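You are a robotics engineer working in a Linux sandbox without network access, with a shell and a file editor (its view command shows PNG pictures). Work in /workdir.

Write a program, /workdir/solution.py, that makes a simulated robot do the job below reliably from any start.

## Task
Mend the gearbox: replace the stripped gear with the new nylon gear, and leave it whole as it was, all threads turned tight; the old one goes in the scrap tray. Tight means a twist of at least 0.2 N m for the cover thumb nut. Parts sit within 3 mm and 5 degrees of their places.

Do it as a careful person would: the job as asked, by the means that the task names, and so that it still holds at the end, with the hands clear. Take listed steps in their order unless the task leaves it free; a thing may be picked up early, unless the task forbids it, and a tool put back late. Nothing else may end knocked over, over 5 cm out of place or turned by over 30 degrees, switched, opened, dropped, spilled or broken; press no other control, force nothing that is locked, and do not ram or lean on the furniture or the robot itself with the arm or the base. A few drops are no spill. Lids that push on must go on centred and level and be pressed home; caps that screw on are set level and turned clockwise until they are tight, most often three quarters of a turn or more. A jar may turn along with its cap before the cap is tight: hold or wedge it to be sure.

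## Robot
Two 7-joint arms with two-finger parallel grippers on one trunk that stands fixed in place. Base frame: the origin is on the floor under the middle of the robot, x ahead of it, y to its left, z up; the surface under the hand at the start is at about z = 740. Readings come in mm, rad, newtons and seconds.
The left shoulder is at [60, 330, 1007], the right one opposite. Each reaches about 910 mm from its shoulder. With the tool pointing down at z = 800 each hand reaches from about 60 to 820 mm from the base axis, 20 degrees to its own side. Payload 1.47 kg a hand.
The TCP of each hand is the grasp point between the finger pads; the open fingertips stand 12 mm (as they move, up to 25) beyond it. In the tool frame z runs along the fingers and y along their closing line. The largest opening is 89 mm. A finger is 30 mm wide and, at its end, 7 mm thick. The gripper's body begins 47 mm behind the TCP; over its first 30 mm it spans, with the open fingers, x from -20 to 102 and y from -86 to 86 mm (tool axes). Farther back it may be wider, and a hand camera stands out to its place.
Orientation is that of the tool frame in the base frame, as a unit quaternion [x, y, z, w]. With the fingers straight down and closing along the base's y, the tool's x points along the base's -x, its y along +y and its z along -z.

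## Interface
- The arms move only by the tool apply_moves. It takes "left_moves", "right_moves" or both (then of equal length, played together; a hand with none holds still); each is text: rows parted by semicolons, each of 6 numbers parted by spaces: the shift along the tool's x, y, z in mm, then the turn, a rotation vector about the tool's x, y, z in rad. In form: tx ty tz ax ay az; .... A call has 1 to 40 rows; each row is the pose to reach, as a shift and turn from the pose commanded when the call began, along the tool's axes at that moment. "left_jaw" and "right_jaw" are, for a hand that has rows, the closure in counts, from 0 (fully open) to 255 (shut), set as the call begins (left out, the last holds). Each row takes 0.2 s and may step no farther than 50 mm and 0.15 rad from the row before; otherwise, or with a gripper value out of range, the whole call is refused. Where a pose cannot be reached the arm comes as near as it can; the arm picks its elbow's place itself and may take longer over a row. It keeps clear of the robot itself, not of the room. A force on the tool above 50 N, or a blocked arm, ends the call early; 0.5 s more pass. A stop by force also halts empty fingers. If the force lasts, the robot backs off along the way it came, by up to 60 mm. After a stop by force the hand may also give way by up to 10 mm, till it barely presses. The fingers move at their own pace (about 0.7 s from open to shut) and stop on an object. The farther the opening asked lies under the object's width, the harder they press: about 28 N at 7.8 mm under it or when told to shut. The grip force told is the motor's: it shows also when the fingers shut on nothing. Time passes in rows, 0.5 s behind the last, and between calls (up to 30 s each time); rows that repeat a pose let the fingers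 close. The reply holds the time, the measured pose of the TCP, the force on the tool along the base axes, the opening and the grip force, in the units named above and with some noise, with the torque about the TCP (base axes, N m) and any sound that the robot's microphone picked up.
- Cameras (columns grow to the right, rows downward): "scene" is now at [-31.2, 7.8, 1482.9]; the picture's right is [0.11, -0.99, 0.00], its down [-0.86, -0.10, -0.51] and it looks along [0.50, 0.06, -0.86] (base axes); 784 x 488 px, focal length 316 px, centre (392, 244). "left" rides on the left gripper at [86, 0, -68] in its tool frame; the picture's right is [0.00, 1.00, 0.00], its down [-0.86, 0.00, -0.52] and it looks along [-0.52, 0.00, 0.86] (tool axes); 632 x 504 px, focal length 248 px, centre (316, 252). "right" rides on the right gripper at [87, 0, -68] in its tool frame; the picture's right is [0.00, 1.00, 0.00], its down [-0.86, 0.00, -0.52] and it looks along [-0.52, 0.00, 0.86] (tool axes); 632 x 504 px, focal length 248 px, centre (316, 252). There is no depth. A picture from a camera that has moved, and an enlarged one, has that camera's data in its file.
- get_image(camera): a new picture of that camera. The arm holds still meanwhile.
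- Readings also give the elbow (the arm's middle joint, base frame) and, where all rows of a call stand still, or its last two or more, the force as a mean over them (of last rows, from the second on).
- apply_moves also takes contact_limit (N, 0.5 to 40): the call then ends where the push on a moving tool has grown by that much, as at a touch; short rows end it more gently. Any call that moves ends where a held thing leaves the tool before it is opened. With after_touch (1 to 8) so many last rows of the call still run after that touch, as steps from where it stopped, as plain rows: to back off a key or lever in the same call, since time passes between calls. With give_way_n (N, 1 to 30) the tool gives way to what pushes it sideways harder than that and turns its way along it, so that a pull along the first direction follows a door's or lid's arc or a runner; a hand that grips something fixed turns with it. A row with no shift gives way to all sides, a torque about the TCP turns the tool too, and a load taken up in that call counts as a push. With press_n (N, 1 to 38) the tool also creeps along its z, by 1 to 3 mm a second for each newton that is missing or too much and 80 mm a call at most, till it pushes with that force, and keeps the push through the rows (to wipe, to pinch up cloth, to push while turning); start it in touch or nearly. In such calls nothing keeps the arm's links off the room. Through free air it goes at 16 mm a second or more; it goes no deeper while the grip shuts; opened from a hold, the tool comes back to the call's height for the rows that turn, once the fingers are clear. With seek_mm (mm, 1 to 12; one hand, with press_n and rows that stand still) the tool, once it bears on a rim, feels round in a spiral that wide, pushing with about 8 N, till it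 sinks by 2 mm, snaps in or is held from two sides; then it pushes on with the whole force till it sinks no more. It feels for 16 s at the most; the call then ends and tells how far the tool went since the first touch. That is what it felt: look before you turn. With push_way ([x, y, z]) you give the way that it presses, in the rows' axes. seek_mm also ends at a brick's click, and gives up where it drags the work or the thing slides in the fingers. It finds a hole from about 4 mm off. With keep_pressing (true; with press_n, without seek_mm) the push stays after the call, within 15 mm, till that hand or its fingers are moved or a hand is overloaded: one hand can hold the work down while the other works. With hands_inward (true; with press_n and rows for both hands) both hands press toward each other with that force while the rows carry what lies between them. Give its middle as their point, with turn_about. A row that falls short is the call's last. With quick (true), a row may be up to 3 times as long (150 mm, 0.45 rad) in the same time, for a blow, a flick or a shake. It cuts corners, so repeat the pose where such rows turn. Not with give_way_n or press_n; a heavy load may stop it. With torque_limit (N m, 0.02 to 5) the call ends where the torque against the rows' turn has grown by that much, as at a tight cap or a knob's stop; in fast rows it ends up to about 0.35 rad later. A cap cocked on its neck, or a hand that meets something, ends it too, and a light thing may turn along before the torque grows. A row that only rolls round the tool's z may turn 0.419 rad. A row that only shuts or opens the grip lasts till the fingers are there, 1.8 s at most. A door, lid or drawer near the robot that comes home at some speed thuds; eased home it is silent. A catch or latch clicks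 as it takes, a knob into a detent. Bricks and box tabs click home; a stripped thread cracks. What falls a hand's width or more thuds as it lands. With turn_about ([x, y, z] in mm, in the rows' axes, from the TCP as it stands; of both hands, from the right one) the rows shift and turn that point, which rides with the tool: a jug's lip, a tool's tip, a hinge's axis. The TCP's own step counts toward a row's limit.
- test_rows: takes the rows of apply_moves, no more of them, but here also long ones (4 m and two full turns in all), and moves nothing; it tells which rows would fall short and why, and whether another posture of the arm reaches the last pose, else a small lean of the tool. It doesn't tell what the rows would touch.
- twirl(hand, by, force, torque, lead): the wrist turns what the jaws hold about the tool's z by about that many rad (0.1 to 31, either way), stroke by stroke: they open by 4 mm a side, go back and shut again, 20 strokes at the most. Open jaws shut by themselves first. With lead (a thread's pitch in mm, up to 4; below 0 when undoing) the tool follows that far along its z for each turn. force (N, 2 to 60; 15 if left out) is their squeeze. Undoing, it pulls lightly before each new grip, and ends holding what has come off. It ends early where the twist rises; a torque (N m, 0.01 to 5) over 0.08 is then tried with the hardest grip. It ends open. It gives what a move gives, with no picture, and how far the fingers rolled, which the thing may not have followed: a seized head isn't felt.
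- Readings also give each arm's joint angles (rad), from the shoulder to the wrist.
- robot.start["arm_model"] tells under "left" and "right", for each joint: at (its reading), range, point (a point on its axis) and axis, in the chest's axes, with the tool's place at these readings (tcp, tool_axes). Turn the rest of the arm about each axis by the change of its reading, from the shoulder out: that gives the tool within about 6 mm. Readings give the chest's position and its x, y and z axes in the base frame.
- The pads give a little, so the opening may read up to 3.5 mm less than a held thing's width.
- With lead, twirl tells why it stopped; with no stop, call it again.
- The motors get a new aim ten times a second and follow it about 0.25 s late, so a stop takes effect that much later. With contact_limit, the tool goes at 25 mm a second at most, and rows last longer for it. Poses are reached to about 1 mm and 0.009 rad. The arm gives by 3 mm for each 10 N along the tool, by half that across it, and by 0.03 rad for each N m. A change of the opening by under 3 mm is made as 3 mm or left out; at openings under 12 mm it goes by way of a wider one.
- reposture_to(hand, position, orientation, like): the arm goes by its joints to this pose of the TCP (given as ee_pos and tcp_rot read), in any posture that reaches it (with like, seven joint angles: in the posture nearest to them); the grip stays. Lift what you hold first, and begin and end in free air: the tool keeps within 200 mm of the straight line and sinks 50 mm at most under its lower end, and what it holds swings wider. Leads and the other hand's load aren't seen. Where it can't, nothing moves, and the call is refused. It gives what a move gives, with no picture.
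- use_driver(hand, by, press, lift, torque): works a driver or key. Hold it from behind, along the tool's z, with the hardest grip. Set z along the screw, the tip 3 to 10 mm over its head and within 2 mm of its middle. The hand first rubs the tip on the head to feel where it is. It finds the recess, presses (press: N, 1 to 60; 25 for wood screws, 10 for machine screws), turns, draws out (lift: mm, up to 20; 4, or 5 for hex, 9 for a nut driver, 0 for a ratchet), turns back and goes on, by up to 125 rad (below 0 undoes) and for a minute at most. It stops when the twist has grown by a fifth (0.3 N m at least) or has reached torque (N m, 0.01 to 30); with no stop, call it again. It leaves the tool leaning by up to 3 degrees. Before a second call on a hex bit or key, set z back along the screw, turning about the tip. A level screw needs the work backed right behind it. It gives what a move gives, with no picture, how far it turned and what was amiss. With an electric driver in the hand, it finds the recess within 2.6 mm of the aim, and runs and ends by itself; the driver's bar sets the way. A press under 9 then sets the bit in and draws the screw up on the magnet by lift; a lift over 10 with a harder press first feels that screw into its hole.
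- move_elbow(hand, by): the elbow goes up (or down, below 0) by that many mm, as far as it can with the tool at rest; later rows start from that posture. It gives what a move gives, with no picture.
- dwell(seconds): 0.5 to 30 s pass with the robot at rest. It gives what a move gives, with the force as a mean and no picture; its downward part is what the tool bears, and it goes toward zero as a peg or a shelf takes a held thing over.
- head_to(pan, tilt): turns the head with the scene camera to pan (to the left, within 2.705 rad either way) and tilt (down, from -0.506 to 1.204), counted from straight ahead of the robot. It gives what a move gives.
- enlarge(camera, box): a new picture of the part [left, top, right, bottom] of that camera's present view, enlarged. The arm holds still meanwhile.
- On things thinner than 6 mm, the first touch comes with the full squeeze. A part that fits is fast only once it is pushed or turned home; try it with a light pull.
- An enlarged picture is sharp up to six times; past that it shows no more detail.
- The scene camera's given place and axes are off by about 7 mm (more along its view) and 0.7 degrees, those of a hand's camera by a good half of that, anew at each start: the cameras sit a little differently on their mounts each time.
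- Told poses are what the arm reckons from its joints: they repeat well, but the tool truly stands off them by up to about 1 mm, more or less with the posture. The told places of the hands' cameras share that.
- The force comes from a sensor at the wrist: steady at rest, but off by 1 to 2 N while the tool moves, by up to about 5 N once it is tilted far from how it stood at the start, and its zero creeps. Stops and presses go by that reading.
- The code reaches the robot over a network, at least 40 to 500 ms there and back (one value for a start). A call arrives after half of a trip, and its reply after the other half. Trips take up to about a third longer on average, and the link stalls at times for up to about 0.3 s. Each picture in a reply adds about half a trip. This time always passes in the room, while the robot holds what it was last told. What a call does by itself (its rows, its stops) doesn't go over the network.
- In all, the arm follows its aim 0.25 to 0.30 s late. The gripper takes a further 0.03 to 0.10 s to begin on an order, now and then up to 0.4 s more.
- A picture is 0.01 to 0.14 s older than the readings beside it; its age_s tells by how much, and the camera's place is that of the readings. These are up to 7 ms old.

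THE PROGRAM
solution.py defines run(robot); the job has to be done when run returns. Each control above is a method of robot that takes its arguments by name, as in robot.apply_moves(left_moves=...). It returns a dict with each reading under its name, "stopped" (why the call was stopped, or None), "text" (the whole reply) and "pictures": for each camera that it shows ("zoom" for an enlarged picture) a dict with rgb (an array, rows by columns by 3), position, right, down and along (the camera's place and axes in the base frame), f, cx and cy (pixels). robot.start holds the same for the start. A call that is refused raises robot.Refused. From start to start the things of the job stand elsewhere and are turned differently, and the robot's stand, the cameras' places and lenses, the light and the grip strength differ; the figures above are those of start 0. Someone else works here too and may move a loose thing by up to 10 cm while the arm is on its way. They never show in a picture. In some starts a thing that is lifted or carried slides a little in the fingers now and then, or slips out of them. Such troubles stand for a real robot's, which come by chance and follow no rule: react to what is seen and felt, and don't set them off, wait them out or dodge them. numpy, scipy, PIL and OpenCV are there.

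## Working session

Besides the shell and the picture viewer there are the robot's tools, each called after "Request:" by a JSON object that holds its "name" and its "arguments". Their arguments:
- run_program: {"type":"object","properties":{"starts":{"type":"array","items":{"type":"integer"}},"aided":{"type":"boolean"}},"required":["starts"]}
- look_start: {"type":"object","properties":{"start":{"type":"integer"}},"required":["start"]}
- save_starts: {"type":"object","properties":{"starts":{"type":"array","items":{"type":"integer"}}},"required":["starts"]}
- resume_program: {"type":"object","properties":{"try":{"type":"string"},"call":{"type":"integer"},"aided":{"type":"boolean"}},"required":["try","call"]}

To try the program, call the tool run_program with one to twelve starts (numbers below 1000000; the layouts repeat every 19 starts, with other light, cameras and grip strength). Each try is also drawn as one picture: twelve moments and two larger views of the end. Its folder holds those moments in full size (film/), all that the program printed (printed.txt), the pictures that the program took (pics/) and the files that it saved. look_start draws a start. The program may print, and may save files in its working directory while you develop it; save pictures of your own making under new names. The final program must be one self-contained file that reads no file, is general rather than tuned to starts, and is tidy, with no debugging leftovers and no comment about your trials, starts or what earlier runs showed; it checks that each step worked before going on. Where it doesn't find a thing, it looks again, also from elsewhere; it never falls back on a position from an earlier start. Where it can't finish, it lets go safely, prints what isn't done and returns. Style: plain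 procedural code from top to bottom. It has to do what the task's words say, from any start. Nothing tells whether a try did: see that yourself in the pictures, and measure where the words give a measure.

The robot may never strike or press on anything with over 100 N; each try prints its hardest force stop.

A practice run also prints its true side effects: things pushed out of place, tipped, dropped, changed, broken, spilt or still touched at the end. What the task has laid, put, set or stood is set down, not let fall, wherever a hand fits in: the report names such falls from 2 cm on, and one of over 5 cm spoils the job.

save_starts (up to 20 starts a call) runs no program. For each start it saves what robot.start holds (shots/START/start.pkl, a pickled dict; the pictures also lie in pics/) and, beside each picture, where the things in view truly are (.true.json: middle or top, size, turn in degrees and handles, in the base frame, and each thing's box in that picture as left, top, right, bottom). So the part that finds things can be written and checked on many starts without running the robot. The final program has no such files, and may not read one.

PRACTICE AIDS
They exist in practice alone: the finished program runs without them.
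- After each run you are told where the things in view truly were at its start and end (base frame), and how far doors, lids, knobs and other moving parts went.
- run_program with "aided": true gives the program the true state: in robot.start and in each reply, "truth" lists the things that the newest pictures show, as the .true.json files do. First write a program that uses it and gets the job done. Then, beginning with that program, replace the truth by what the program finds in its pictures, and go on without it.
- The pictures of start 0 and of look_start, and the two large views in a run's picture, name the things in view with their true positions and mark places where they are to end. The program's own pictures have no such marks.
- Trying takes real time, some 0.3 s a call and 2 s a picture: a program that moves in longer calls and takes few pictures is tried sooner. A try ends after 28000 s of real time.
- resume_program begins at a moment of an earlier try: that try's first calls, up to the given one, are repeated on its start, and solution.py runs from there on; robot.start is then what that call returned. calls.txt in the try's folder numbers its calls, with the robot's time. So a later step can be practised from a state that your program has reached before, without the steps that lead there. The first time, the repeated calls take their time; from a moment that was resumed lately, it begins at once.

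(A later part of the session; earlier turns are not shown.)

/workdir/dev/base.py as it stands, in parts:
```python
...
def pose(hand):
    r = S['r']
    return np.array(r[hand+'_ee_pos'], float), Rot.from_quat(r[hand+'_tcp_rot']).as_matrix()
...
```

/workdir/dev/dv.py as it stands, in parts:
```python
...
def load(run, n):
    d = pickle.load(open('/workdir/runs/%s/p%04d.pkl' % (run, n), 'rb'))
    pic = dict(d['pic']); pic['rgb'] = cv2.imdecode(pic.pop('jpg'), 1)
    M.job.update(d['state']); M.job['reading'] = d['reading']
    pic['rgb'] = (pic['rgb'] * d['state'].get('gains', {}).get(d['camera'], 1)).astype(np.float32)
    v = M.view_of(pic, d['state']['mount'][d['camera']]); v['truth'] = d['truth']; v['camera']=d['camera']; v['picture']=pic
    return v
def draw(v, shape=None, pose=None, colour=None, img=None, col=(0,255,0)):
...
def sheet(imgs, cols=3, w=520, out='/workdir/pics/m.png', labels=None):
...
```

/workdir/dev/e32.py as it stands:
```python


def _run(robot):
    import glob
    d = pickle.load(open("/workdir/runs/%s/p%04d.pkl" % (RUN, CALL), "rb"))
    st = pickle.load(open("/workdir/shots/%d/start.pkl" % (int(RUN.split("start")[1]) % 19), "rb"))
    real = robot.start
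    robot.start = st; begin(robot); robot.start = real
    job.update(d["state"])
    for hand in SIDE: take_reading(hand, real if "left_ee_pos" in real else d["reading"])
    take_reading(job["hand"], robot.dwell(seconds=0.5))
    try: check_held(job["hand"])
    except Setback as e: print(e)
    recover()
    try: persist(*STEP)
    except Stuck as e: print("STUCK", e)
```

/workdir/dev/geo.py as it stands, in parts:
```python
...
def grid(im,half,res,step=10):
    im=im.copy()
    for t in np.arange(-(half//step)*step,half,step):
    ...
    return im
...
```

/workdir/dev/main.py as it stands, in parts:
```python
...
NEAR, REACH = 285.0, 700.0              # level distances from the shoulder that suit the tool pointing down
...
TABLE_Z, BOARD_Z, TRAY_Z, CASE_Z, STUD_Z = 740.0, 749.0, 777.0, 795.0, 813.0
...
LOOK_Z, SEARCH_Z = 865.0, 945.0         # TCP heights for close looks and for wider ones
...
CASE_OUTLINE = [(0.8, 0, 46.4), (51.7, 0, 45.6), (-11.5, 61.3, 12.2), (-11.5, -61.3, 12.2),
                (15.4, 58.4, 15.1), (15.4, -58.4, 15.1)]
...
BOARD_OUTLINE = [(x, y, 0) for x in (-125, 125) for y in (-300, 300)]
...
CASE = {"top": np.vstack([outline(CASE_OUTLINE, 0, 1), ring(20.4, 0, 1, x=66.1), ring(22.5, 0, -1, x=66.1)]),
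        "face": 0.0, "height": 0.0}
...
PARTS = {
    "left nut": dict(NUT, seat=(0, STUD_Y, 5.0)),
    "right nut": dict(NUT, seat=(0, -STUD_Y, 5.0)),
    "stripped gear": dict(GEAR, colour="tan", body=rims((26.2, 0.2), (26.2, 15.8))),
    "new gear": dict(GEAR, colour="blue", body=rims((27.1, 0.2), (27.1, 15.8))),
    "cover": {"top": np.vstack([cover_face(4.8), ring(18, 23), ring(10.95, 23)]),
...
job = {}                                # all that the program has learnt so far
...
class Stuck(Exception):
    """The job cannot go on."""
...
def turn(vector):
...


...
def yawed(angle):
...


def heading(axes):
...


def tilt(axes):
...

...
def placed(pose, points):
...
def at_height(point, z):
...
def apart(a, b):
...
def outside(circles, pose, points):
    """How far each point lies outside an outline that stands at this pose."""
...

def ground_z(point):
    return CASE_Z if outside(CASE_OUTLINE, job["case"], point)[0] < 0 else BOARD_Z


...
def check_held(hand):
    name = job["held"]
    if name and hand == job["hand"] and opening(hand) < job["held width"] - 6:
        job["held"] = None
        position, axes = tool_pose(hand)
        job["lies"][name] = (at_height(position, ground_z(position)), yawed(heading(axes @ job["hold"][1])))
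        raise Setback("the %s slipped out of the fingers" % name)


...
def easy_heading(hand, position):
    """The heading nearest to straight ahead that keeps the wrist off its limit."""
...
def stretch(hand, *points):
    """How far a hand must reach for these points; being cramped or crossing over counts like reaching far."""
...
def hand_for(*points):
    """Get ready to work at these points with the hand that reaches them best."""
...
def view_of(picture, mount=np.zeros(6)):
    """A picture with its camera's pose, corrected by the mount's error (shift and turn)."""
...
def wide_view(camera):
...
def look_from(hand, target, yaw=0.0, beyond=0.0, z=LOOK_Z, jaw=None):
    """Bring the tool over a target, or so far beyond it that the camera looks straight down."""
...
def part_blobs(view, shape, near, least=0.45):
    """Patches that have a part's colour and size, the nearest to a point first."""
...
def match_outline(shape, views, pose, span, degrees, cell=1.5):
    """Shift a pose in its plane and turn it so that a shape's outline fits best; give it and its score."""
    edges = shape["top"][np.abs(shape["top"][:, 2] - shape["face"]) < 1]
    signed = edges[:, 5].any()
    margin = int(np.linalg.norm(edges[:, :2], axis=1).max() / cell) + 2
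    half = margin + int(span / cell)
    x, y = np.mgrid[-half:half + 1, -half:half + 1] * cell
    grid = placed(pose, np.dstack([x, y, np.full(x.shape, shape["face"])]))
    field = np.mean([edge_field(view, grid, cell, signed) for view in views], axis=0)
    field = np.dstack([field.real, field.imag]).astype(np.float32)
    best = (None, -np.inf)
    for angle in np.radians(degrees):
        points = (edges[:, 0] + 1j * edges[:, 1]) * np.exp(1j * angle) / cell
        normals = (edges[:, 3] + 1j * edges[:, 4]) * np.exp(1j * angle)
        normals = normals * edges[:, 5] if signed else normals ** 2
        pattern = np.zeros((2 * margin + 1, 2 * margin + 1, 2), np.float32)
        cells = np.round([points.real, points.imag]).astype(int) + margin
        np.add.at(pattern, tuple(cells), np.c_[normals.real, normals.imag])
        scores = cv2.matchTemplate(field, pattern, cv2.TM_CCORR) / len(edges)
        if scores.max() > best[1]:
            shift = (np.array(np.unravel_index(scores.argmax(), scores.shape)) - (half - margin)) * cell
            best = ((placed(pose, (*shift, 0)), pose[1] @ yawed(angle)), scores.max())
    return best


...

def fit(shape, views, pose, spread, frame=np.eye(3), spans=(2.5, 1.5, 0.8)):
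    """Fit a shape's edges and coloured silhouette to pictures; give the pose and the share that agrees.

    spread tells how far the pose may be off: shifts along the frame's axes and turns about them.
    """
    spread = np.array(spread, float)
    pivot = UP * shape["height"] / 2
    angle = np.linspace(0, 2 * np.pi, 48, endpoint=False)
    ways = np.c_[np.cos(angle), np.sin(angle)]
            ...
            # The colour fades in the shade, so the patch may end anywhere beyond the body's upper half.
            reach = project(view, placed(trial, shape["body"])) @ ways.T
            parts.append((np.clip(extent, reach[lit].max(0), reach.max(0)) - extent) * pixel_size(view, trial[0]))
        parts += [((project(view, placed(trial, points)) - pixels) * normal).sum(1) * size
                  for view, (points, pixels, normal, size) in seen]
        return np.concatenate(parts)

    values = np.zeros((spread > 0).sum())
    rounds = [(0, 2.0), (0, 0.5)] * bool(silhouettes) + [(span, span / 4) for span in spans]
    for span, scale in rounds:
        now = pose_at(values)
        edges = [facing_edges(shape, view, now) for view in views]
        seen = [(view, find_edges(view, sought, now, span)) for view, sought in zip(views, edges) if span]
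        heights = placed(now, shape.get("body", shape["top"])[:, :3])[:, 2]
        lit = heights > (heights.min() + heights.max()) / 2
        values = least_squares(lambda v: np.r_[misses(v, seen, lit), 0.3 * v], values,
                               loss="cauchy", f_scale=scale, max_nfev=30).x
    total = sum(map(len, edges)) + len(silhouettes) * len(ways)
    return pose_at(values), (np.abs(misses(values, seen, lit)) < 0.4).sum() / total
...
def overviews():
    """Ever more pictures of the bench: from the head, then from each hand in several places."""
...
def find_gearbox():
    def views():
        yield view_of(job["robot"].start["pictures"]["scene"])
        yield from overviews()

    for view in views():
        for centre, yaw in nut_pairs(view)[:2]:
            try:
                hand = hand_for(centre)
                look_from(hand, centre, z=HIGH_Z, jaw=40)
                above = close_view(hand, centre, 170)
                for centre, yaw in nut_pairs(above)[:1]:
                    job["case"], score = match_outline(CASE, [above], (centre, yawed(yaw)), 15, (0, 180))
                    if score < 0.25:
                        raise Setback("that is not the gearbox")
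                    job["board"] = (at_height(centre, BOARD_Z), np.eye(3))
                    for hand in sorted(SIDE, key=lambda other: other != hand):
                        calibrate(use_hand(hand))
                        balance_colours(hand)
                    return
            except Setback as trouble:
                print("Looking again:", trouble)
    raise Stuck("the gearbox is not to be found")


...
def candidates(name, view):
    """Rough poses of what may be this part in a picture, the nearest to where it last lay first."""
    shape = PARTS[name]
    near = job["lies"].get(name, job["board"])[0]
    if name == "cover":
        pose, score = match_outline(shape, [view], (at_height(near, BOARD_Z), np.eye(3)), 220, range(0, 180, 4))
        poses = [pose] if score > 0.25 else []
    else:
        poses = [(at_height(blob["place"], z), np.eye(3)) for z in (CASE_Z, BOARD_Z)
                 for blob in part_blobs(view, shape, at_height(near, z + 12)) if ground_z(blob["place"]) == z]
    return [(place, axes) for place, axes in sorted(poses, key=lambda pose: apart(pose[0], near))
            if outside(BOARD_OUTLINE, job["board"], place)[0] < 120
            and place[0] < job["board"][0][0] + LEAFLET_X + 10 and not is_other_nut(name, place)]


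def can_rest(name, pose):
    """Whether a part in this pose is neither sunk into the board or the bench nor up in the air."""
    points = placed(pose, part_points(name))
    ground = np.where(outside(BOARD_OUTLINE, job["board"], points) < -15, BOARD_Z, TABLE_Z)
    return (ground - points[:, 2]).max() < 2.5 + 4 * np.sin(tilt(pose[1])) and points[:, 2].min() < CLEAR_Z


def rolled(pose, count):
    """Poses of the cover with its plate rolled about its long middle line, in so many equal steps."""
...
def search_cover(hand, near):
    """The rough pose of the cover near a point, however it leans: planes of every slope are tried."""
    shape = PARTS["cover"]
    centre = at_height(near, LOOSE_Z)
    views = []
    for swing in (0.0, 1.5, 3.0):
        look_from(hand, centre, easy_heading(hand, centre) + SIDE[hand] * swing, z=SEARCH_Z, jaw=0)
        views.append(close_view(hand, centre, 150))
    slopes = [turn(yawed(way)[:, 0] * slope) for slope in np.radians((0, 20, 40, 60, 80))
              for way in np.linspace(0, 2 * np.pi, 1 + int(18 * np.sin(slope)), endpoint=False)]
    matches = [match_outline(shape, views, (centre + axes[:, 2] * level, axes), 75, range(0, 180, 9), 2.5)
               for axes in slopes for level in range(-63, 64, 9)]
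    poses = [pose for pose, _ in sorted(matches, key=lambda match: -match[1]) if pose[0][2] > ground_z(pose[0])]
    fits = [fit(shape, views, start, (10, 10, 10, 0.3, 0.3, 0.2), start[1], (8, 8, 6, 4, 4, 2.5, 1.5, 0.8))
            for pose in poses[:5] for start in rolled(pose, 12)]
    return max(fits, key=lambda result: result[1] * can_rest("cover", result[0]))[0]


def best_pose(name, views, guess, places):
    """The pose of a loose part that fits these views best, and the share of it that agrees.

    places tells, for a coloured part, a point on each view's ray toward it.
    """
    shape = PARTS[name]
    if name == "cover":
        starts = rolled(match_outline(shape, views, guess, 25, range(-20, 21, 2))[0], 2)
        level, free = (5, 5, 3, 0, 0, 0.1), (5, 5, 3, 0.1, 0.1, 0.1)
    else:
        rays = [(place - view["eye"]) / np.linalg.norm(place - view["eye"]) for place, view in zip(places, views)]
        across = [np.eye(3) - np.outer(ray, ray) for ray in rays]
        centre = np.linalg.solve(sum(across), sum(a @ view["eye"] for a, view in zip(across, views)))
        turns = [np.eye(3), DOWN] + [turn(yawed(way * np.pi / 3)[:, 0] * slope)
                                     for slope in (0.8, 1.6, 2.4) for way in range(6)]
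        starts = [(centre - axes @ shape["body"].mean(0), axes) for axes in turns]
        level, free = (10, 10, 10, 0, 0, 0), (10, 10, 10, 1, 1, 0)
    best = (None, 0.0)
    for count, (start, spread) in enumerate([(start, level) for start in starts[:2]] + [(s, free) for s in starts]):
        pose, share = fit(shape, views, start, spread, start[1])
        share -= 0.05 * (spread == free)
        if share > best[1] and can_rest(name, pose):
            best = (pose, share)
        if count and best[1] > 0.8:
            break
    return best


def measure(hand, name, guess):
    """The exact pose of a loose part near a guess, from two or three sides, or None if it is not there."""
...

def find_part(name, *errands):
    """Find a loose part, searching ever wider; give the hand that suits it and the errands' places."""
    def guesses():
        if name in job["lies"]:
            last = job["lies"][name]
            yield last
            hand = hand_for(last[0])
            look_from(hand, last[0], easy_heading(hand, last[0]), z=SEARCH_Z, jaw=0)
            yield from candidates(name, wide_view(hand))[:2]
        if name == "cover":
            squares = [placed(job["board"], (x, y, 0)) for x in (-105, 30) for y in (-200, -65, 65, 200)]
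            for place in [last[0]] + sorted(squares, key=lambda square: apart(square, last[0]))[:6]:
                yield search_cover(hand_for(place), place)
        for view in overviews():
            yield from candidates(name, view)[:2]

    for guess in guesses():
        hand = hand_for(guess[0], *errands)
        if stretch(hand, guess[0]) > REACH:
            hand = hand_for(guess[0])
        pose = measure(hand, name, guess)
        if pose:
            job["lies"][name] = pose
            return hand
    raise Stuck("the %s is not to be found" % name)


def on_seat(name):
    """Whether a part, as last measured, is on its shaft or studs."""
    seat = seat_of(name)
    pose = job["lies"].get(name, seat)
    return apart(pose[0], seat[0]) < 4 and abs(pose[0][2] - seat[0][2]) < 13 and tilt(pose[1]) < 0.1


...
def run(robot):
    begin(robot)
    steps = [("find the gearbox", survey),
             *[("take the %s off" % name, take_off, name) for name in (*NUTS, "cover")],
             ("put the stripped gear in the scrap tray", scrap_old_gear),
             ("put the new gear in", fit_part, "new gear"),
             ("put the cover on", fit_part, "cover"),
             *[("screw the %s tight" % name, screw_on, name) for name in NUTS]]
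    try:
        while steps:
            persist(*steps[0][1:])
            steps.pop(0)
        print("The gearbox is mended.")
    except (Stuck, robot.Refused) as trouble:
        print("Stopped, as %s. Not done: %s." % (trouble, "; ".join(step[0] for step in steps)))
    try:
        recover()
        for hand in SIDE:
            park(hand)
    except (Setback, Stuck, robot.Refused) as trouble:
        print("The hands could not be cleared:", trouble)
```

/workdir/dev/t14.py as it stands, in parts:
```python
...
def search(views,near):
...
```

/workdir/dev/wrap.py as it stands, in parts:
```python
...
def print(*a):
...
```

```bash
cd /workdir; python3 dev/sm.py 024_start36; grep -E "search_cover|best_pose|leaflet|TRUE gear cover|leant" runs/024_start36/log.txt | cut -c1-200 | head -40
```

```text
--- 024_start36
"the cover slipped out of the fingers" mr#10:None 0.28 ml#23:None 0.15 S#32tilt 53 ml#39:None 0.20 S#53tilt 169 mr#61:None 0.29 S#73tilt 58 ml#80:None 0.21 S#89tilt 77 ml#96:None 0.21 S#105tilt 42 ml#111:None 0.00 S#124tilt 124 mr#133:None 0.00 S#144tilt 55 ml#151:None 0.29 mr#160:None 0.09 ml#170:None 0.15 ml#182:None 0.17 ml#202:None 0.13 "STUCK the cover is not to be found"
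      TRUE gear cover [342.0, -127.0, 783.0] yaw -72.0 tilt 91 [735.0, 832.0]
    best_pose cover -> (([402.  -58.8 793.7] yaw 0.2 tilt 0.0), 0.28)
    best_pose cover -> (([317.4 -30.9 747.7] yaw 166.1 tilt 0.0), 0.15)
    search_cover left -> ([423.  -57.9 800.9] yaw 89.2 tilt 53.3)
    best_pose cover -> (([426.8 -58.2 805.7] yaw 72.0 tilt 53.3), 0.20)
    search_cover right -> ([401.7 -56.9 798.8] yaw 178.6 tilt 169.7)
    best_pose cover -> (([402.4 -63.1 790.2] yaw -178.6 tilt 10.3), 0.29)
    search_cover left -> ([419.3 -51.6 826.7] yaw 137.3 tilt 58.4)
    best_pose cover -> (([401.4 -53.9 809.1] yaw 154.3 tilt 58.4), 0.21)
    search_cover left -> ([ 345.7 -117.1  777.8] yaw 19.5 tilt 77.1)
    best_pose cover -> (([ 349.3 -121.7  783.3] yaw 16.5 tilt 77.1), 0.21)
    search_cover left -> ([324.4 -35.7 767.6] yaw 170.6 tilt 42.6)
    best_pose cover -> (None, 0.00)
    search_cover right -> ([ 513.1 -305.5  787.8] yaw 31.8 tilt 124.1)
    best_pose cover -> (None, 0.00)
    search_cover left -> ([478.9 168.3 798.6] yaw 145.3 tilt 55.6)
    best_pose cover -> (([477.6 170.4 800.4] yaw 139.4 tilt 55.6), 0.29)
    best_pose cover -> (([ 466.1 -105.1  751.4] yaw 113.5 tilt 0.0), 0.09)
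    best_pose cover -> (([317.1 -30.1 746.6] yaw 165.9 tilt 0.0), 0.15)
    best_pose cover -> (([316.4 -76.2 751.7] yaw 13.2 tilt 0.0), 0.17)
    best_pose cover -> (([449.4 155.  749.1] yaw 133.4 tilt 0.0), 0.13)
```

```bash
cd /workdir; python3 - <<'E'
p='dev/main.py'; s=open(p).read()
def rep(a,b,n=1):
    global s
    assert s.count(a)==n,(a,s.count(a))
    s=s.replace(a,b)
rep('''    field = np.dstack([field.real, field.imag]).astype(np.float32)
''','''    if shape is not CASE:
        field *= grid[..., 2] > ground_z(grid.reshape(-1, 3)).reshape(x.shape) - 4
    field = np.dstack([field.real, field.imag]).astype(np.float32)
''')
rep('''def ground_z(point):
    return CASE_Z if outside(CASE_OUTLINE, job["case"], point)[0] < 0 else BOARD_Z
''','''def bench_z(points):
    return np.where(outside(BOARD_OUTLINE, job["board"], points) < -15, BOARD_Z, TABLE_Z)


def ground_z(points):
    return np.where(outside(CASE_OUTLINE, job["case"], points) < 0, CASE_Z, bench_z(points))
''')
rep("at_height(position, ground_z(position))","at_height(position, ground_z(position)[0])")
rep('''        poses = [(at_height(blob["place"], z), np.eye(3)) for z in (CASE_Z, BOARD_Z)
                 for blob in part_blobs(view, shape, at_height(near, z + 12)) if ground_z(blob["place"]) == z]
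''','''        poses = [(at_height(blob["place"], z), np.eye(3)) for z in (CASE_Z, BOARD_Z)
                 for blob in part_blobs(view, shape, at_height(near, z + 12))
                 if abs(ground_z(blob["place"])[0] - z) < 20]
''')
rep('''    ground = np.where(outside(BOARD_OUTLINE, job["board"], points) < -15, BOARD_Z, TABLE_Z)
    return (ground - points[:, 2]).max()''','''    return (bench_z(points) - points[:, 2]).max()''')
rep('''    poses = [pose for pose, _ in sorted(matches, key=lambda match: -match[1]) if pose[0][2] > ground_z(pose[0])]
''','')
rep('''            for pose in poses[:5] for start in rolled(pose, 12)]''','''            for pose, _ in sorted(matches, key=lambda match: -match[1])[:5] for start in rolled(pose, 12)]''')
open(p,'w').write(s)
E
cat > dev/t15.py <<'E'
import sys,re,time,glob; sys.path.insert(0,'/workdir/dev')
from dv import *
def f(p): return None if p is None else (p[0].round(1).tolist(), round(np.degrees(M.heading(p[1]))), round(np.degrees(M.tilt(p[1]))))
def last(run,n,k=3):
    ns=sorted(int(x[-8:-4]) for x in glob.glob('/workdir/runs/%s/p*.pkl'%run)); ns=[x for x in ns if x<=n]; return ns[-k:]
ims=[]
run='024_start36'
vs=[load(run,k) for k in last(run,96,2)]
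sh=M.PARTS['cover']
st=(np.array([350.0,-123.3,781]),M.yawed(np.radians(17))@M.turn((0,-np.radians(91),0)))
p,s=M.fit(sh,vs,st,(10,10,10,.3,.3,.2),st[1],(6,4,4,2.5,1.5,.8)); print(f(p),s,M.can_rest('cover',p))
print([round(M.fit(sh,[v],p,(.1,.1,.1,0,0,0),p[1])[1],2) for v in vs])
ims+=[draw(v,sh,p) for v in vs]
print(f(M.best_pose('cover',vs,st,[])[0]),M.best_pose('cover',vs,st,[])[1])
sheet(ims,cols=2,w=600)
E
python3 dev/t15.py
```

```text
([353.0, -123.5, 784.1], 18, 91) 0.7616666666666667 True
[np.float64(0.79), np.float64(0.72)]
([349.8, -122.4, 794.0], 17, 91) 0.3516666666666667
```

View /workdir/pics/m.png

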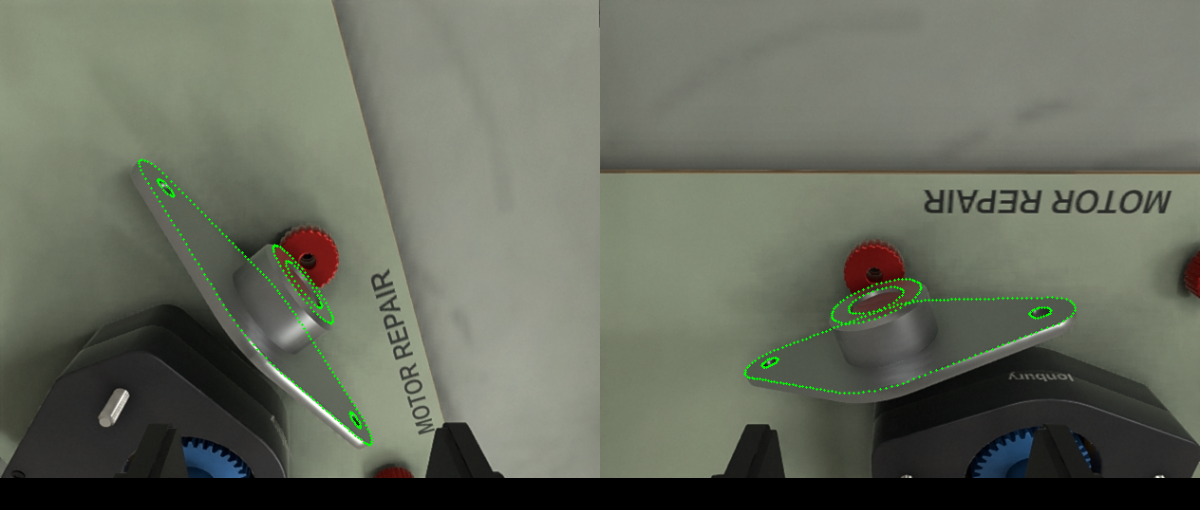

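```bash
cd /workdir; python3 - <<'E'
p='dev/main.py'; s=open(p).read()
def rep(a,b,n=1):
    global s
    assert s.count(a)==n,(a,s.count(a))
    s=s.replace(a,b)
rep('''def fit(shape, views, pose, spread, frame=np.eye(3), spans=(2.5, 1.5, 0.8)):''','''def fit(shape, views, pose, spread, frame=np.eye(3)):''')
rep('''    rounds = [(0, 2.0), (0, 0.5)] * bool(silhouettes) + [(span, span / 4) for span in spans]
    for span, scale in rounds:
''','''    rough = [(0, 2.0), (0, 0.5)] if silhouettes else [(8, 2.0), (8, 2.0), (6, 1.5), (4, 1.0), (4, 1.0)] * int(spread[0] > 5)
    for span, scale in rough + [(2.5, 0.6), (1.5, 0.4), (0.8, 0.2)]:
''')
rep('''    fits = [fit(shape, views, start, (10, 10, 10, 0.3, 0.3, 0.2), start[1], (8, 8, 6, 4, 4, 2.5, 1.5, 0.8))
''','''    fits = [fit(shape, views, start, (10, 10, 10, 0.3, 0.3, 0.2), start[1])
''')
rep('''range(-20, 21, 2))[0], 2)
        level, free = (5, 5, 3, 0, 0, 0.1), (5, 5, 3, 0.1, 0.1, 0.1)
''','''range(-20, 21, 2))[0], 2) + [guess]
        level, free = (5, 5, 3, 0, 0, 0.1), (10, 10, 10, 0.3, 0.3, 0.2)
''')
rep('''    rough = [(0, 2.0), (0, 0.5)] if silhouettes else [(8, 2.0), (8, 2.0), (6, 1.5), (4, 1.0), (4, 1.0)] * int(spread[0] > 5)
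    for span, scale in rough + [(2.5, 0.6), (1.5, 0.4), (0.8, 0.2)]:
''','''    rounds = [(span, span / 4) for span in (8, 8, 6, 4, 4, 2.5, 1.5, 0.8)]
    if silhouettes or spread[0] <= 5:
        rounds = [(0, 2.0), (0, 0.5)] * bool(silhouettes) + rounds[-3:]
    for span, scale in rounds:
''')
open(p,'w').write(s)
E
python3 dev/t15.py; (cat dev/main.py dev/wrap.py dev/e32.py; echo 'RUN, CALL, STEP = "022_start36", 331, (fit_part, "cover")') > solution.py
```

```text
Traceback (most recent call last):
  File "/workdir/dev/t15.py", line 11, in <module>
    p,s=M.fit(sh,vs,st,(10,10,10,.3,.3,.2),st[1],(6,4,4,2.5,1.5,.8)); print(f(p),s,M.can_rest('cover',p))
        ~~~~~^^^^^^^^^^^^^^^^^^^^^^^^^^^^^^^^^^^^^^^^^^^^^^^^^^^^^^^
TypeError: fit() takes from 4 to 5 positional arguments but 6 were given
```

Request:
{"name": "resume_program", "arguments": {"try": "022_start36", "call": 331, "aided": true}}

```text
start 36: the program ran to its end; ended at 1262 s after 155 calls; force stops 0; side effects: none; picture: runs/025_start36/film.png
truly, at the start (base frame, mm): new nylon gear middle [454.0, -219.0, 763.0], turned 123.0 degrees; gear cover middle [415.0, -60.0, 806.0], turned -90.0 degrees; cover thumb nut middle [415.0, -2.0, 807.0], turned -90.0 degrees; cover thumb nut middle [415.0, -118.0, 807.0], turned -90.0 degrees; mend scrap top [455.0, 160.0, 753.0], turned -90.0 degrees; motor gear case middle [441.0, -60.0, 781.0], turned -90.0 degrees; repair kit board middle [415.0, -60.0, 744.0], turned -90.0 degrees; scrap tray middle [455.0, 160.0, 763.0], turned -90.0 degrees; gearbox leaflet middle [681.0, -79.0, 873.0], turned -87.0 degrees
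truly, at the end (base frame, mm): new nylon gear middle [415.0, -59.0, 791.0], turned 173.0 degrees; gear cover middle [415.0, -59.0, 806.0], turned -90.0 degrees; cover thumb nut middle [329.0, 18.0, 756.0], turned 89.0 degrees; cover thumb nut middle [328.0, -132.0, 756.0], turned 89.0 degrees; stripped gear middle [455.0, 160.0, 767.0], turned -89.0 degrees; mend scrap top [455.0, 160.0, 753.0], turned -90.0 degrees; motor gear case middle [441.0, -59.0, 781.0], turned -90.0 degrees; repair kit board middle [415.0, -60.0, 744.0], turned -90.0 degrees; gearbox leaflet middle [681.0, -79.0, 873.0], turned -87.0 degrees; scrap tray middle [455.0, 160.0, 763.0], turned -90.0 degrees
the cover slipped out of the fingers
```

```bash
cd /workdir; python3 dev/sm.py 025_start36; grep -E "search_cover|best_pose|leaflet|TRUE gear cover|leant" runs/025_start36/log.txt | cut -c1-200 | head -40
```

```text
--- 025_start36
"the cover slipped out of the fingers" mr#10:None 0.28 ml#23:None 0.00 S#32tilt 5 ml#39:None 0.27 S#53tilt 1 mr#65:None 0.26 S#79tilt 169 ml#87:None 0.26 S#96tilt 77 ml#107:t92 0.73 G(18 -0.50 40.0) aside ml#134:t0 0.87 G(46 -0.00 40.0)
      TRUE gear cover [342.0, -127.0, 783.0] yaw -72.0 tilt 91 [735.0, 832.0]
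    best_pose cover -> (([402.  -58.8 793.6] yaw -0.0 tilt 0.0), 0.28)
    best_pose cover -> (None, 0.00)
    search_cover left -> ([404.  -59.8 790.9] yaw 178.0 tilt 5.4)
    best_pose cover -> (([403.2 -59.7 790.1] yaw 179.9 tilt 5.4), 0.27)
    search_cover right -> ([402.3 -58.  790.2] yaw -0.9 tilt 1.7)
    best_pose cover -> (([401.5 -55.9 791.7] yaw -1.7 tilt 1.7), 0.30)
    best_pose cover -> (([402.2 -57.1 790.8] yaw -1.5 tilt 1.4), 0.26)
    search_cover left -> ([402.5 -59.  800.2] yaw -0.0 tilt 169.4)
    best_pose cover -> (([402.4 -54.9 789.9] yaw -1.5 tilt 10.6), 0.26)
    search_cover left -> ([ 346.4 -117.4  780.4] yaw 18.7 tilt 77.2)
    best_pose cover -> (([ 353.2 -123.8  786. ] yaw 17.5 tilt 87.4), 0.39)
    best_pose cover -> (([ 353.2 -123.3  783.5] yaw 17.9 tilt 91.5), 0.73)
      TRUE gear cover [360.0, 79.0, 760.0] yaw -44.0 tilt 0 [749.0, 772.0]
    best_pose cover -> (([359.9  79.1 748.8] yaw 45.6 tilt 0.1), 0.87)
      TRUE gear cover [491.0, -59.0, 858.0] yaw -90.0 tilt 1 [846.0, 870.0]
      TRUE gear cover [415.0, -59.0, 837.0] yaw -91.0 tilt 0 [825.0, 849.0]
      TRUE gear cover [415.0, -59.0, 806.0] yaw -90.0 tilt 0 [795.0, 818.0]
```

```bash
cd /workdir; (cat dev/main.py dev/wrap.py dev/e32.py; echo 'RUN, CALL, STEP = "019_start2", 436, (fit_part, "cover")') > solution.py; ls runs/019_start2/p043*
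```

```text
runs/019_start2/p0431.pkl
runs/019_start2/p0436.pkl
runs/019_start2/p0439.pkl
```

Request:
{"name": "resume_program", "arguments": {"try": "019_start2", "call": 436, "aided": true}}

```text
start 2: the program ran to its end; ended at 1173 s after 125 calls; force stops 0; side effects: none; picture: runs/026_start2/film.png
truly, at the start (base frame, mm): new nylon gear middle [483.0, -126.0, 763.0], turned -68.0 degrees; gear cover middle [465.0, 90.0, 806.0], turned -90.0 degrees; cover thumb nut middle [465.0, 148.0, 807.0], turned -90.0 degrees; cover thumb nut middle [465.0, 32.0, 807.0], turned -90.0 degrees; mend scrap top [505.0, 310.0, 753.0], turned -90.0 degrees; motor gear case middle [491.0, 90.0, 781.0], turned -90.0 degrees; repair kit board middle [465.0, 90.0, 744.0], turned -90.0 degrees; scrap tray middle [505.0, 310.0, 763.0], turned -90.0 degrees; gearbox leaflet middle [773.0, 113.0, 873.0], turned -77.0 degrees
truly, at the end (base frame, mm): new nylon gear middle [483.0, -126.0, 763.0], turned -68.0 degrees; gear cover middle [327.0, 61.0, 757.0], turned -85.0 degrees; cover thumb nut middle [397.0, 227.0, 756.0], turned 101.0 degrees; cover thumb nut middle [468.0, -9.0, 756.0], turned -116.0 degrees; stripped gear middle [465.0, 91.0, 791.0], turned -90.0 degrees; mend scrap top [505.0, 310.0, 753.0], turned -90.0 degrees; repair kit board middle [465.0, 90.0, 744.0], turned -90.0 degrees; motor gear case middle [491.0, 91.0, 781.0], turned -90.0 degrees; scrap tray middle [505.0, 310.0, 763.0], turned -90.0 degrees
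the cover slipped out of the fingers
Trying again: the fingers cannot get at the cover
Trying again: the fingers cannot get at the cover
Trying again: the fingers cannot get at the cover
Trying again: the fingers cannot get at the cover
Trying again: the fingers cannot get at the cover
Trying again: the fingers cannot get at the cover
Trying again: the fingers cannot get at the cover
Trying again: the fingers cannot get at the cover
STUCK it went wrong 8 times
```

```bash
cd /workdir; python3 dev/sm.py 026_start2; grep -E "leaflet|TRUE gear cover|leant" runs/026_start2/log.txt | cut -c1-200 | head -40
```

```text
--- 026_start2
"the cover slipped out of the fingers" ml#10:None 0.20 ml#23:t162 0.66 "fingers cannot get at the cover" ml#37:t162 0.72 "fingers cannot get at the cover" ml#51:t162 0.74 "fingers cannot get at the cover" ml#65:t162 0.73 "fingers cannot get at the cover" ml#80:t162 0.75 "fingers cannot get at the cover" ml#95:t162 0.76 "fingers cannot get at the cover" ml#110:t162 0.78 "fingers cannot get at the cover" ml#125:t162 0.75 "fingers cannot get at the cover" "STUCK it went wrong 8 times"
      TRUE gear cover [327.0, 61.0, 757.0] yaw -85.0 tilt 162 [733.0, 781.0]
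```

```bash
cd /workdir; python3 - <<'E'
p='dev/main.py'; s=open(p).read()
def rep(a,b,n=1):
    global s
    assert s.count(a)==n,(a,s.count(a))
    s=s.replace(a,b)
a=s.index('def find_part('); b=s.index('def on_seat(')
s=s[:a]+'''def guesses(name):
    """Rough poses at which to look for a loose part, from an ever wider search."""
    if name in job["lies"]:
        last = job["lies"][name][0]
        yield job["lies"][name]
        hand = hand_for(last)
        look_from(hand, last, easy_heading(hand, last), z=SEARCH_Z, jaw=0)
        yield from candidates(name, wide_view(hand))[:2]
        if name == "cover":
            squares = [placed(job["board"], (x, y, 0)) for x in (-105, 30) for y in (-200, -65, 65, 200)]
            for place in [last] + sorted(squares, key=lambda square: apart(square, last))[:6]:
                yield search_cover(hand_for(place), place)
    for view in overviews():
        yield from candidates(name, view)[:2]


def find_part(name, *errands):
    """Find and measure a loose part; give the hand that suits both it and the errands' places."""
    for guess in guesses(name):
        hand = hand_for(guess[0], *errands)
        if stretch(hand, guess[0]) > REACH:
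            hand = hand_for(guess[0])
        pose = measure(hand, name, guess)
        if pose:
            job["lies"][name] = pose
            return hand
    raise Stuck("the %s is not to be found" % name)


'''+s[b:]
rep('''        except Setback as trouble:
            print("Trying again:", trouble)''','''        except (Setback, job["robot"].Refused) as trouble:
            print("Trying again:", trouble)''')
rep('''    except (Stuck, robot.Refused) as trouble:
        print("Stopped''','''    except Stuck as trouble:
        print("Stopped''')
rep('''    def views():
        yield view_of(job["robot"].start["pictures"]["scene"])
        yield from overviews()

    for view in views():
''','''    for view in itertools.chain([view_of(job["robot"].start["pictures"]["scene"])], overviews()):
''')
open(p,'w').write(s)
E
python3 - <<'E'
import ast,re
s=open('/workdir/dev/main.py').read(); t=ast.parse(s)
names=[n.name for n in t.body if isinstance(n,(ast.FunctionDef,ast.ClassDef))]
for n in t.body:
    if isinstance(n,ast.Assign):
        for x in ast.walk(n.targets[0]):
            if isinstance(x,ast.Name): names.append(x.id)
print('unused',[n for n in names if len(re.findall(r'\b'+n+r'\b',s))<2])
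print('long',[(i+1,len(l)) for i,l in enumerate(s.split('\n')) if len(l)>120]); print(len(s.split('\n')))
E
```

```text
unused []
long []
1444
```

```bash
cd /workdir; cp dev/main.py dev/main_v6.py; cat dev/main.py dev/wrap.py > solution.py
```

```text
(no output)
```

Request:
{"name": "run_program", "arguments": {"starts": [106,107,108,109,110,111,112,113,114,115,116,117]}}

```text
start 106: the program ran to its end; ended at 1153 s after 291 calls; force stops 0; side effects: none; picture: runs/027_start106/film.png
truly, at the start (base frame, mm): new nylon gear middle [283.0, -210.0, 761.0], turned 102.0 degrees; gear cover middle [415.0, -60.0, 806.0], turned -90.0 degrees; cover thumb nut middle [415.0, -2.0, 807.0], turned -90.0 degrees; cover thumb nut middle [415.0, -118.0, 807.0], turned -90.0 degrees; mend scrap top [455.0, 160.0, 753.0], turned -90.0 degrees; scrap tray middle [455.0, 160.0, 763.0], turned -90.0 degrees; motor gear case middle [441.0, -60.0, 781.0], turned -90.0 degrees; repair kit board middle [415.0, -60.0, 744.0], turned -90.0 degrees; gearbox leaflet middle [688.0, -136.0, 873.0], turned -99.0 degrees
truly, at the end (base frame, mm): gear cover middle [415.0, -58.0, 806.0], turned -90.0 degrees; cover thumb nut middle [414.0, -1.0, 807.0], turned 68.0 degrees; cover thumb nut middle [414.0, -117.0, 807.0], turned 64.0 degrees; stripped gear middle [454.0, 160.0, 767.0], turned -90.0 degrees; mend scrap top [455.0, 160.0, 753.0], turned -90.0 degrees; scrap tray middle [455.0, 160.0, 763.0], turned -90.0 degrees; gearbox leaflet middle [688.0, -136.0, 873.0], turned -99.0 degrees; motor gear case middle [440.0, -59.0, 781.0], turned -90.0 degrees; repair kit board middle [415.0, -60.0, 744.0], turned -90.0 degrees
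The gearbox is mended.

start 107: the program ran to its end; ended at 1306 s after 347 calls; force stops 0; side effects: none; picture: runs/027_start107/film.png
truly, at the start (base frame, mm): new nylon gear middle [496.0, -182.0, 763.0], turned 99.0 degrees; gear cover middle [415.0, -60.0, 806.0], turned -90.0 degrees; cover thumb nut middle [415.0, -2.0, 807.0], turned -90.0 degrees; cover thumb nut middle [415.0, -118.0, 807.0], turned -90.0 degrees; mend scrap top [455.0, 160.0, 753.0], turned -90.0 degrees; scrap tray middle [455.0, 160.0, 763.0], turned -90.0 degrees; motor gear case middle [441.0, -60.0, 781.0], turned -90.0 degrees; repair kit board middle [415.0, -60.0, 744.0], turned -90.0 degrees
truly, at the end (base frame, mm): gear cover middle [406.0, -58.0, 806.0], turned -96.0 degrees; cover thumb nut middle [412.0, 0.0, 807.0], turned 66.0 degrees; cover thumb nut middle [399.0, -116.0, 807.0], turned 56.0 degrees; stripped gear middle [458.0, 160.0, 767.0], turned -102.0 degrees; mend scrap top [455.0, 160.0, 753.0], turned -90.0 degrees; scrap tray middle [455.0, 160.0, 763.0], turned -90.0 degrees; motor gear case middle [431.0, -61.0, 781.0], turned -96.0 degrees; repair kit board middle [415.0, -60.0, 744.0], turned -90.0 degrees
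Trying again: the cover slipped out of the fingers
Trying again: the stripped gear slipped out of the fingers
Trying again: the new gear slipped out of the fingers
The gearbox is mended.

start 108: the program ran to its end; ended at 1224 s after 318 calls; force stops 0; side effects: none; picture: runs/027_start108/film.png
truly, at the start (base frame, mm): new nylon gear middle [379.0, -175.0, 763.0], turned 142.0 degrees; gear cover middle [465.0, -10.0, 806.0], turned -90.0 degrees; cover thumb nut middle [465.0, 48.0, 807.0], turned -90.0 degrees; cover thumb nut middle [465.0, -68.0, 807.0], turned -90.0 degrees; mend scrap top [505.0, 210.0, 753.0], turned -90.0 degrees; motor gear case middle [491.0, -10.0, 781.0], turned -90.0 degrees; repair kit board middle [465.0, -10.0, 744.0], turned -90.0 degrees; scrap tray middle [505.0, 210.0, 763.0], turned -90.0 degrees; gearbox leaflet middle [737.0, -91.0, 873.0], turned -91.0 degrees
truly, at the end (base frame, mm): gear cover middle [464.0, -8.0, 806.0], turned -92.0 degrees; cover thumb nut middle [465.0, 50.0, 807.0], turned 64.0 degrees; cover thumb nut middle [463.0, -66.0, 807.0], turned -120.0 degrees; stripped gear middle [505.0, 210.0, 767.0], turned -88.0 degrees; mend scrap top [505.0, 210.0, 753.0], turned -90.0 degrees; scrap tray middle [505.0, 210.0, 763.0], turned -90.0 degrees; motor gear case middle [490.0, -9.0, 781.0], turned -91.0 degrees; repair kit board middle [465.0, -10.0, 744.0], turned -90.0 degrees; gearbox leaflet middle [737.0, -91.0, 873.0], turned -91.0 degrees
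Trying again: the stripped gear slipped out of the fingers
The gearbox is mended.

start 109: the program ran to its end; ended at 1181 s after 289 calls; force stops 0; side effects: none; picture: runs/027_start109/film.png
truly, at the start (base frame, mm): new nylon gear middle [506.0, -270.0, 763.0], turned -7.0 degrees; gear cover middle [465.0, -110.0, 806.0], turned -90.0 degrees; cover thumb nut middle [465.0, -52.0, 807.0], turned -90.0 degrees; cover thumb nut middle [465.0, -168.0, 807.0], turned -90.0 degrees; mend scrap top [505.0, 110.0, 753.0], turned -90.0 degrees; motor gear case middle [491.0, -110.0, 781.0], turned -90.0 degrees; repair kit board middle [465.0, -110.0, 744.0], turned -90.0 degrees; scrap tray middle [505.0, 110.0, 763.0], turned -90.0 degrees
truly, at the end (base frame, mm): gear cover middle [464.0, -110.0, 806.0], turned -90.0 degrees; cover thumb nut middle [463.0, -52.0, 807.0], turned -115.0 degrees; cover thumb nut middle [464.0, -168.0, 807.0], turned 63.0 degrees; stripped gear middle [505.0, 111.0, 767.0], turned -90.0 degrees; mend scrap top [505.0, 110.0, 753.0], turned -90.0 degrees; scrap tray middle [505.0, 110.0, 763.0], turned -90.0 degrees; motor gear case middle [490.0, -110.0, 781.0], turned -90.0 degrees; repair kit board middle [465.0, -110.0, 744.0], turned -90.0 degrees
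Trying again: the fingers did not close on the new gear
The gearbox is mended.

start 110: the program ran to its end; ended at 1194 s after 307 calls; force stops 0; side effects: none; picture: runs/027_start110/film.png
truly, at the start (base frame, mm): new nylon gear middle [505.0, -177.0, 763.0], turned 16.0 degrees; gear cover middle [515.0, -10.0, 806.0], turned -90.0 degrees; cover thumb nut middle [515.0, 48.0, 807.0], turned -90.0 degrees; cover thumb nut middle [515.0, -68.0, 807.0], turned -90.0 degrees; mend scrap top [555.0, 210.0, 753.0], turned -90.0 degrees; motor gear case middle [541.0, -10.0, 781.0], turned -90.0 degrees; repair kit board middle [515.0, -10.0, 744.0], turned -90.0 degrees; scrap tray middle [555.0, 210.0, 763.0], turned -90.0 degrees
truly, at the end (base frame, mm): gear cover middle [514.0, -9.0, 806.0], turned -90.0 degrees; cover thumb nut middle [514.0, 49.0, 807.0], turned 67.0 degrees; cover thumb nut middle [514.0, -67.0, 807.0], turned -127.0 degrees; stripped gear middle [555.0, 210.0, 767.0], turned -87.0 degrees; mend scrap top [555.0, 210.0, 753.0], turned -90.0 degrees; scrap tray middle [555.0, 210.0, 763.0], turned -90.0 degrees; motor gear case middle [540.0, -10.0, 781.0], turned -90.0 degrees; repair kit board middle [515.0, -10.0, 744.0], turned -90.0 degrees
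Trying again: the right nut slipped out of the fingers
The gearbox is mended.

start 111: the program ran to its end; ended at 1184 s after 283 calls; force stops 0; side effects: none; picture: runs/027_start111/film.png
truly, at the start (base frame, mm): new nylon gear middle [420.0, -69.0, 763.0], turned 29.0 degrees; gear cover middle [515.0, -10.0, 806.0], turned -90.0 degrees; cover thumb nut middle [515.0, 48.0, 807.0], turned -90.0 degrees; cover thumb nut middle [515.0, -68.0, 807.0], turned -90.0 degrees; mend scrap top [555.0, 210.0, 753.0], turned -90.0 degrees; motor gear case middle [541.0, -10.0, 781.0], turned -90.0 degrees; repair kit board middle [515.0, -10.0, 744.0], turned -90.0 degrees; scrap tray middle [555.0, 210.0, 763.0], turned -90.0 degrees; gearbox leaflet middle [792.0, -68.0, 873.0], turned -88.0 degrees
truly, at the end (base frame, mm): gear cover middle [514.0, -9.0, 806.0], turned -91.0 degrees; cover thumb nut middle [515.0, 49.0, 807.0], turned 66.0 degrees; cover thumb nut middle [513.0, -67.0, 807.0], turned -120.0 degrees; stripped gear middle [554.0, 211.0, 767.0], turned -86.0 degrees; mend scrap top [555.0, 210.0, 753.0], turned -90.0 degrees; scrap tray middle [555.0, 210.0, 763.0], turned -90.0 degrees; motor gear case middle [540.0, -10.0, 781.0], turned -91.0 degrees
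The gearbox is mended.

start 112: the program ran to its end; ended at 1322 s after 274 calls; force stops 0; side effects: none; picture: runs/027_start112/film.png
truly, at the start (base frame, mm): new nylon gear middle [454.0, -219.0, 763.0], turned 123.0 degrees; gear cover middle [415.0, -60.0, 806.0], turned -90.0 degrees; cover thumb nut middle [415.0, -2.0, 807.0], turned -90.0 degrees; cover thumb nut middle [415.0, -118.0, 807.0], turned -90.0 degrees; mend scrap top [455.0, 160.0, 753.0], turned -90.0 degrees; scrap tray middle [455.0, 160.0, 763.0], turned -90.0 degrees; motor gear case middle [441.0, -60.0, 781.0], turned -90.0 degrees; repair kit board middle [415.0, -60.0, 744.0], turned -90.0 degrees; gearbox leaflet middle [681.0, -79.0, 873.0], turned -87.0 degrees
truly, at the end (base frame, mm): gear cover middle [414.0, -59.0, 806.0], turned -90.0 degrees; cover thumb nut middle [414.0, -1.0, 807.0], turned 65.0 degrees; cover thumb nut middle [413.0, -117.0, 807.0], turned 63.0 degrees; stripped gear middle [455.0, 159.0, 767.0], turned -90.0 degrees; mend scrap top [455.0, 160.0, 753.0], turned -90.0 degrees; scrap tray middle [455.0, 160.0, 763.0], turned -90.0 degrees; motor gear case middle [439.0, -59.0, 781.0], turned -90.0 degrees; repair kit board middle [415.0, -60.0, 744.0], turned -90.0 degrees
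The gearbox is mended.

start 113: the program ran to its end; ended at 1407 s after 268 calls; force stops 0; side effects: none; picture: runs/027_start113/film.png
truly, at the start (base frame, mm): new nylon gear middle [459.0, -319.0, 763.0], turned 104.0 degrees; gear cover middle [465.0, -110.0, 806.0], turned -90.0 degrees; cover thumb nut middle [465.0, -52.0, 807.0], turned -90.0 degrees; cover thumb nut middle [465.0, -168.0, 807.0], turned -90.0 degrees; mend scrap top [505.0, 110.0, 753.0], turned -90.0 degrees; scrap tray middle [505.0, 110.0, 763.0], turned -90.0 degrees; motor gear case middle [491.0, -110.0, 781.0], turned -90.0 degrees; repair kit board middle [465.0, -110.0, 744.0], turned -90.0 degrees
truly, at the end (base frame, mm): gear cover middle [464.0, -110.0, 806.0], turned -90.0 degrees; cover thumb nut middle [464.0, -52.0, 807.0], turned -115.0 degrees; cover thumb nut middle [463.0, -168.0, 807.0], turned 55.0 degrees; stripped gear middle [504.0, 110.0, 767.0], turned -90.0 degrees; mend scrap top [505.0, 110.0, 753.0], turned -90.0 degrees; scrap tray middle [505.0, 110.0, 763.0], turned -90.0 degrees; motor gear case middle [490.0, -111.0, 781.0], turned -91.0 degrees; repair kit board middle [465.0, -110.0, 744.0], turned -90.0 degrees
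The gearbox is mended.

start 114: the program ran to its end; ended at 1184 s after 283 calls; force stops 0; side effects: none; picture: runs/027_start114/film.png
truly, at the start (base frame, mm): new nylon gear middle [316.0, -9.0, 763.0], turned -52.0 degrees; gear cover middle [415.0, -60.0, 806.0], turned -90.0 degrees; cover thumb nut middle [415.0, -2.0, 807.0], turned -90.0 degrees; cover thumb nut middle [415.0, -118.0, 807.0], turned -90.0 degrees; mend scrap top [455.0, 160.0, 753.0], turned -90.0 degrees; scrap tray middle [455.0, 160.0, 763.0], turned -90.0 degrees; motor gear case middle [441.0, -60.0, 781.0], turned -90.0 degrees; repair kit board middle [415.0, -60.0, 744.0], turned -90.0 degrees
truly, at the end (base frame, mm): gear cover middle [414.0, -58.0, 806.0], turned -90.0 degrees; cover thumb nut middle [414.0, 0.0, 807.0], turned 68.0 degrees; cover thumb nut middle [413.0, -116.0, 807.0], turned 66.0 degrees; stripped gear middle [454.0, 161.0, 767.0], turned -90.0 degrees; mend scrap top [455.0, 160.0, 753.0], turned -90.0 degrees; scrap tray middle [455.0, 160.0, 763.0], turned -90.0 degrees; motor gear case middle [440.0, -58.0, 781.0], turned -90.0 degrees; repair kit board middle [415.0, -60.0, 744.0], turned -90.0 degrees
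The gearbox is mended.

start 115: the program ran to its end; ended at 1255 s after 273 calls; force stops 0; side effects: none; picture: runs/027_start115/film.png
truly, at the start (base frame, mm): new nylon gear middle [466.0, -251.0, 763.0], turned -109.0 degrees; gear cover middle [465.0, -60.0, 806.0], turned -90.0 degrees; cover thumb nut middle [465.0, -2.0, 807.0], turned -90.0 degrees; cover thumb nut middle [465.0, -118.0, 807.0], turned -90.0 degrees; mend scrap top [505.0, 160.0, 753.0], turned -90.0 degrees; scrap tray middle [505.0, 160.0, 763.0], turned -90.0 degrees; motor gear case middle [491.0, -60.0, 781.0], turned -90.0 degrees; repair kit board middle [465.0, -60.0, 744.0], turned -90.0 degrees; gearbox leaflet middle [772.0, -167.0, 873.0], turned -91.0 degrees
truly, at the end (base frame, mm): gear cover middle [466.0, -59.0, 806.0], turned -91.0 degrees; cover thumb nut middle [466.0, -1.0, 807.0], turned 74.0 degrees; cover thumb nut middle [464.0, -117.0, 807.0], turned 64.0 degrees; stripped gear middle [506.0, 160.0, 767.0], turned -91.0 degrees; mend scrap top [505.0, 160.0, 753.0], turned -90.0 degrees; scrap tray middle [505.0, 160.0, 763.0], turned -90.0 degrees; motor gear case middle [491.0, -59.0, 781.0], turned -91.0 degrees; repair kit board middle [465.0, -60.0, 744.0], turned -90.0 degrees
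The gearbox is mended.

start 116: the program ran to its end; ended at 1207 s after 322 calls; force stops 0; side effects: none; picture: runs/027_start116/film.png
truly, at the start (base frame, mm): new nylon gear middle [483.0, -126.0, 763.0], turned -68.0 degrees; gear cover middle [465.0, 90.0, 806.0], turned -90.0 degrees; cover thumb nut middle [465.0, 148.0, 807.0], turned -90.0 degrees; cover thumb nut middle [465.0, 32.0, 807.0], turned -90.0 degrees; mend scrap top [505.0, 310.0, 753.0], turned -90.0 degrees; motor gear case middle [491.0, 90.0, 781.0], turned -90.0 degrees; repair kit board middle [465.0, 90.0, 744.0], turned -90.0 degrees; scrap tray middle [505.0, 310.0, 763.0], turned -90.0 degrees; gearbox leaflet middle [773.0, 113.0, 873.0], turned -77.0 degrees
truly, at the end (base frame, mm): gear cover middle [464.0, 91.0, 806.0], turned -91.0 degrees; cover thumb nut middle [465.0, 148.0, 807.0], turned 63.0 degrees; cover thumb nut middle [463.0, 33.0, 807.0], turned -119.0 degrees; stripped gear middle [504.0, 310.0, 767.0], turned -75.0 degrees; mend scrap top [505.0, 310.0, 753.0], turned -90.0 degrees; scrap tray middle [505.0, 310.0, 763.0], turned -90.0 degrees; motor gear case middle [490.0, 90.0, 781.0], turned -91.0 degrees; repair kit board middle [465.0, 90.0, 744.0], turned -90.0 degrees
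The gearbox is mended.

start 117: the program ran to its end; ended at 1461 s after 331 calls; force stops 0; side effects: none; picture: runs/027_start117/film.png
truly, at the start (base frame, mm): new nylon gear middle [349.0, -223.0, 763.0], turned 136.0 degrees; gear cover middle [465.0, -10.0, 806.0], turned -90.0 degrees; cover thumb nut middle [465.0, 48.0, 807.0], turned -90.0 degrees; cover thumb nut middle [465.0, -68.0, 807.0], turned -90.0 degrees; mend scrap top [505.0, 210.0, 753.0], turned -90.0 degrees; scrap tray middle [505.0, 210.0, 763.0], turned -90.0 degrees; motor gear case middle [491.0, -10.0, 781.0], turned -90.0 degrees; repair kit board middle [465.0, -10.0, 744.0], turned -90.0 degrees
truly, at the end (base frame, mm): gear cover middle [464.0, -9.0, 806.0], turned -91.0 degrees; cover thumb nut middle [465.0, 49.0, 807.0], turned 71.0 degrees; cover thumb nut middle [462.0, -67.0, 807.0], turned 58.0 degrees; stripped gear middle [503.0, 210.0, 767.0], turned -88.0 degrees; mend scrap top [505.0, 210.0, 753.0], turned -90.0 degrees; scrap tray middle [505.0, 210.0, 763.0], turned -90.0 degrees; motor gear case middle [489.0, -10.0, 781.0], turned -91.0 degrees; repair kit board middle [465.0, -10.0, 744.0], turned -90.0 degrees
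Trying again: the fingers did not close on the cover
The gearbox is mended.
```

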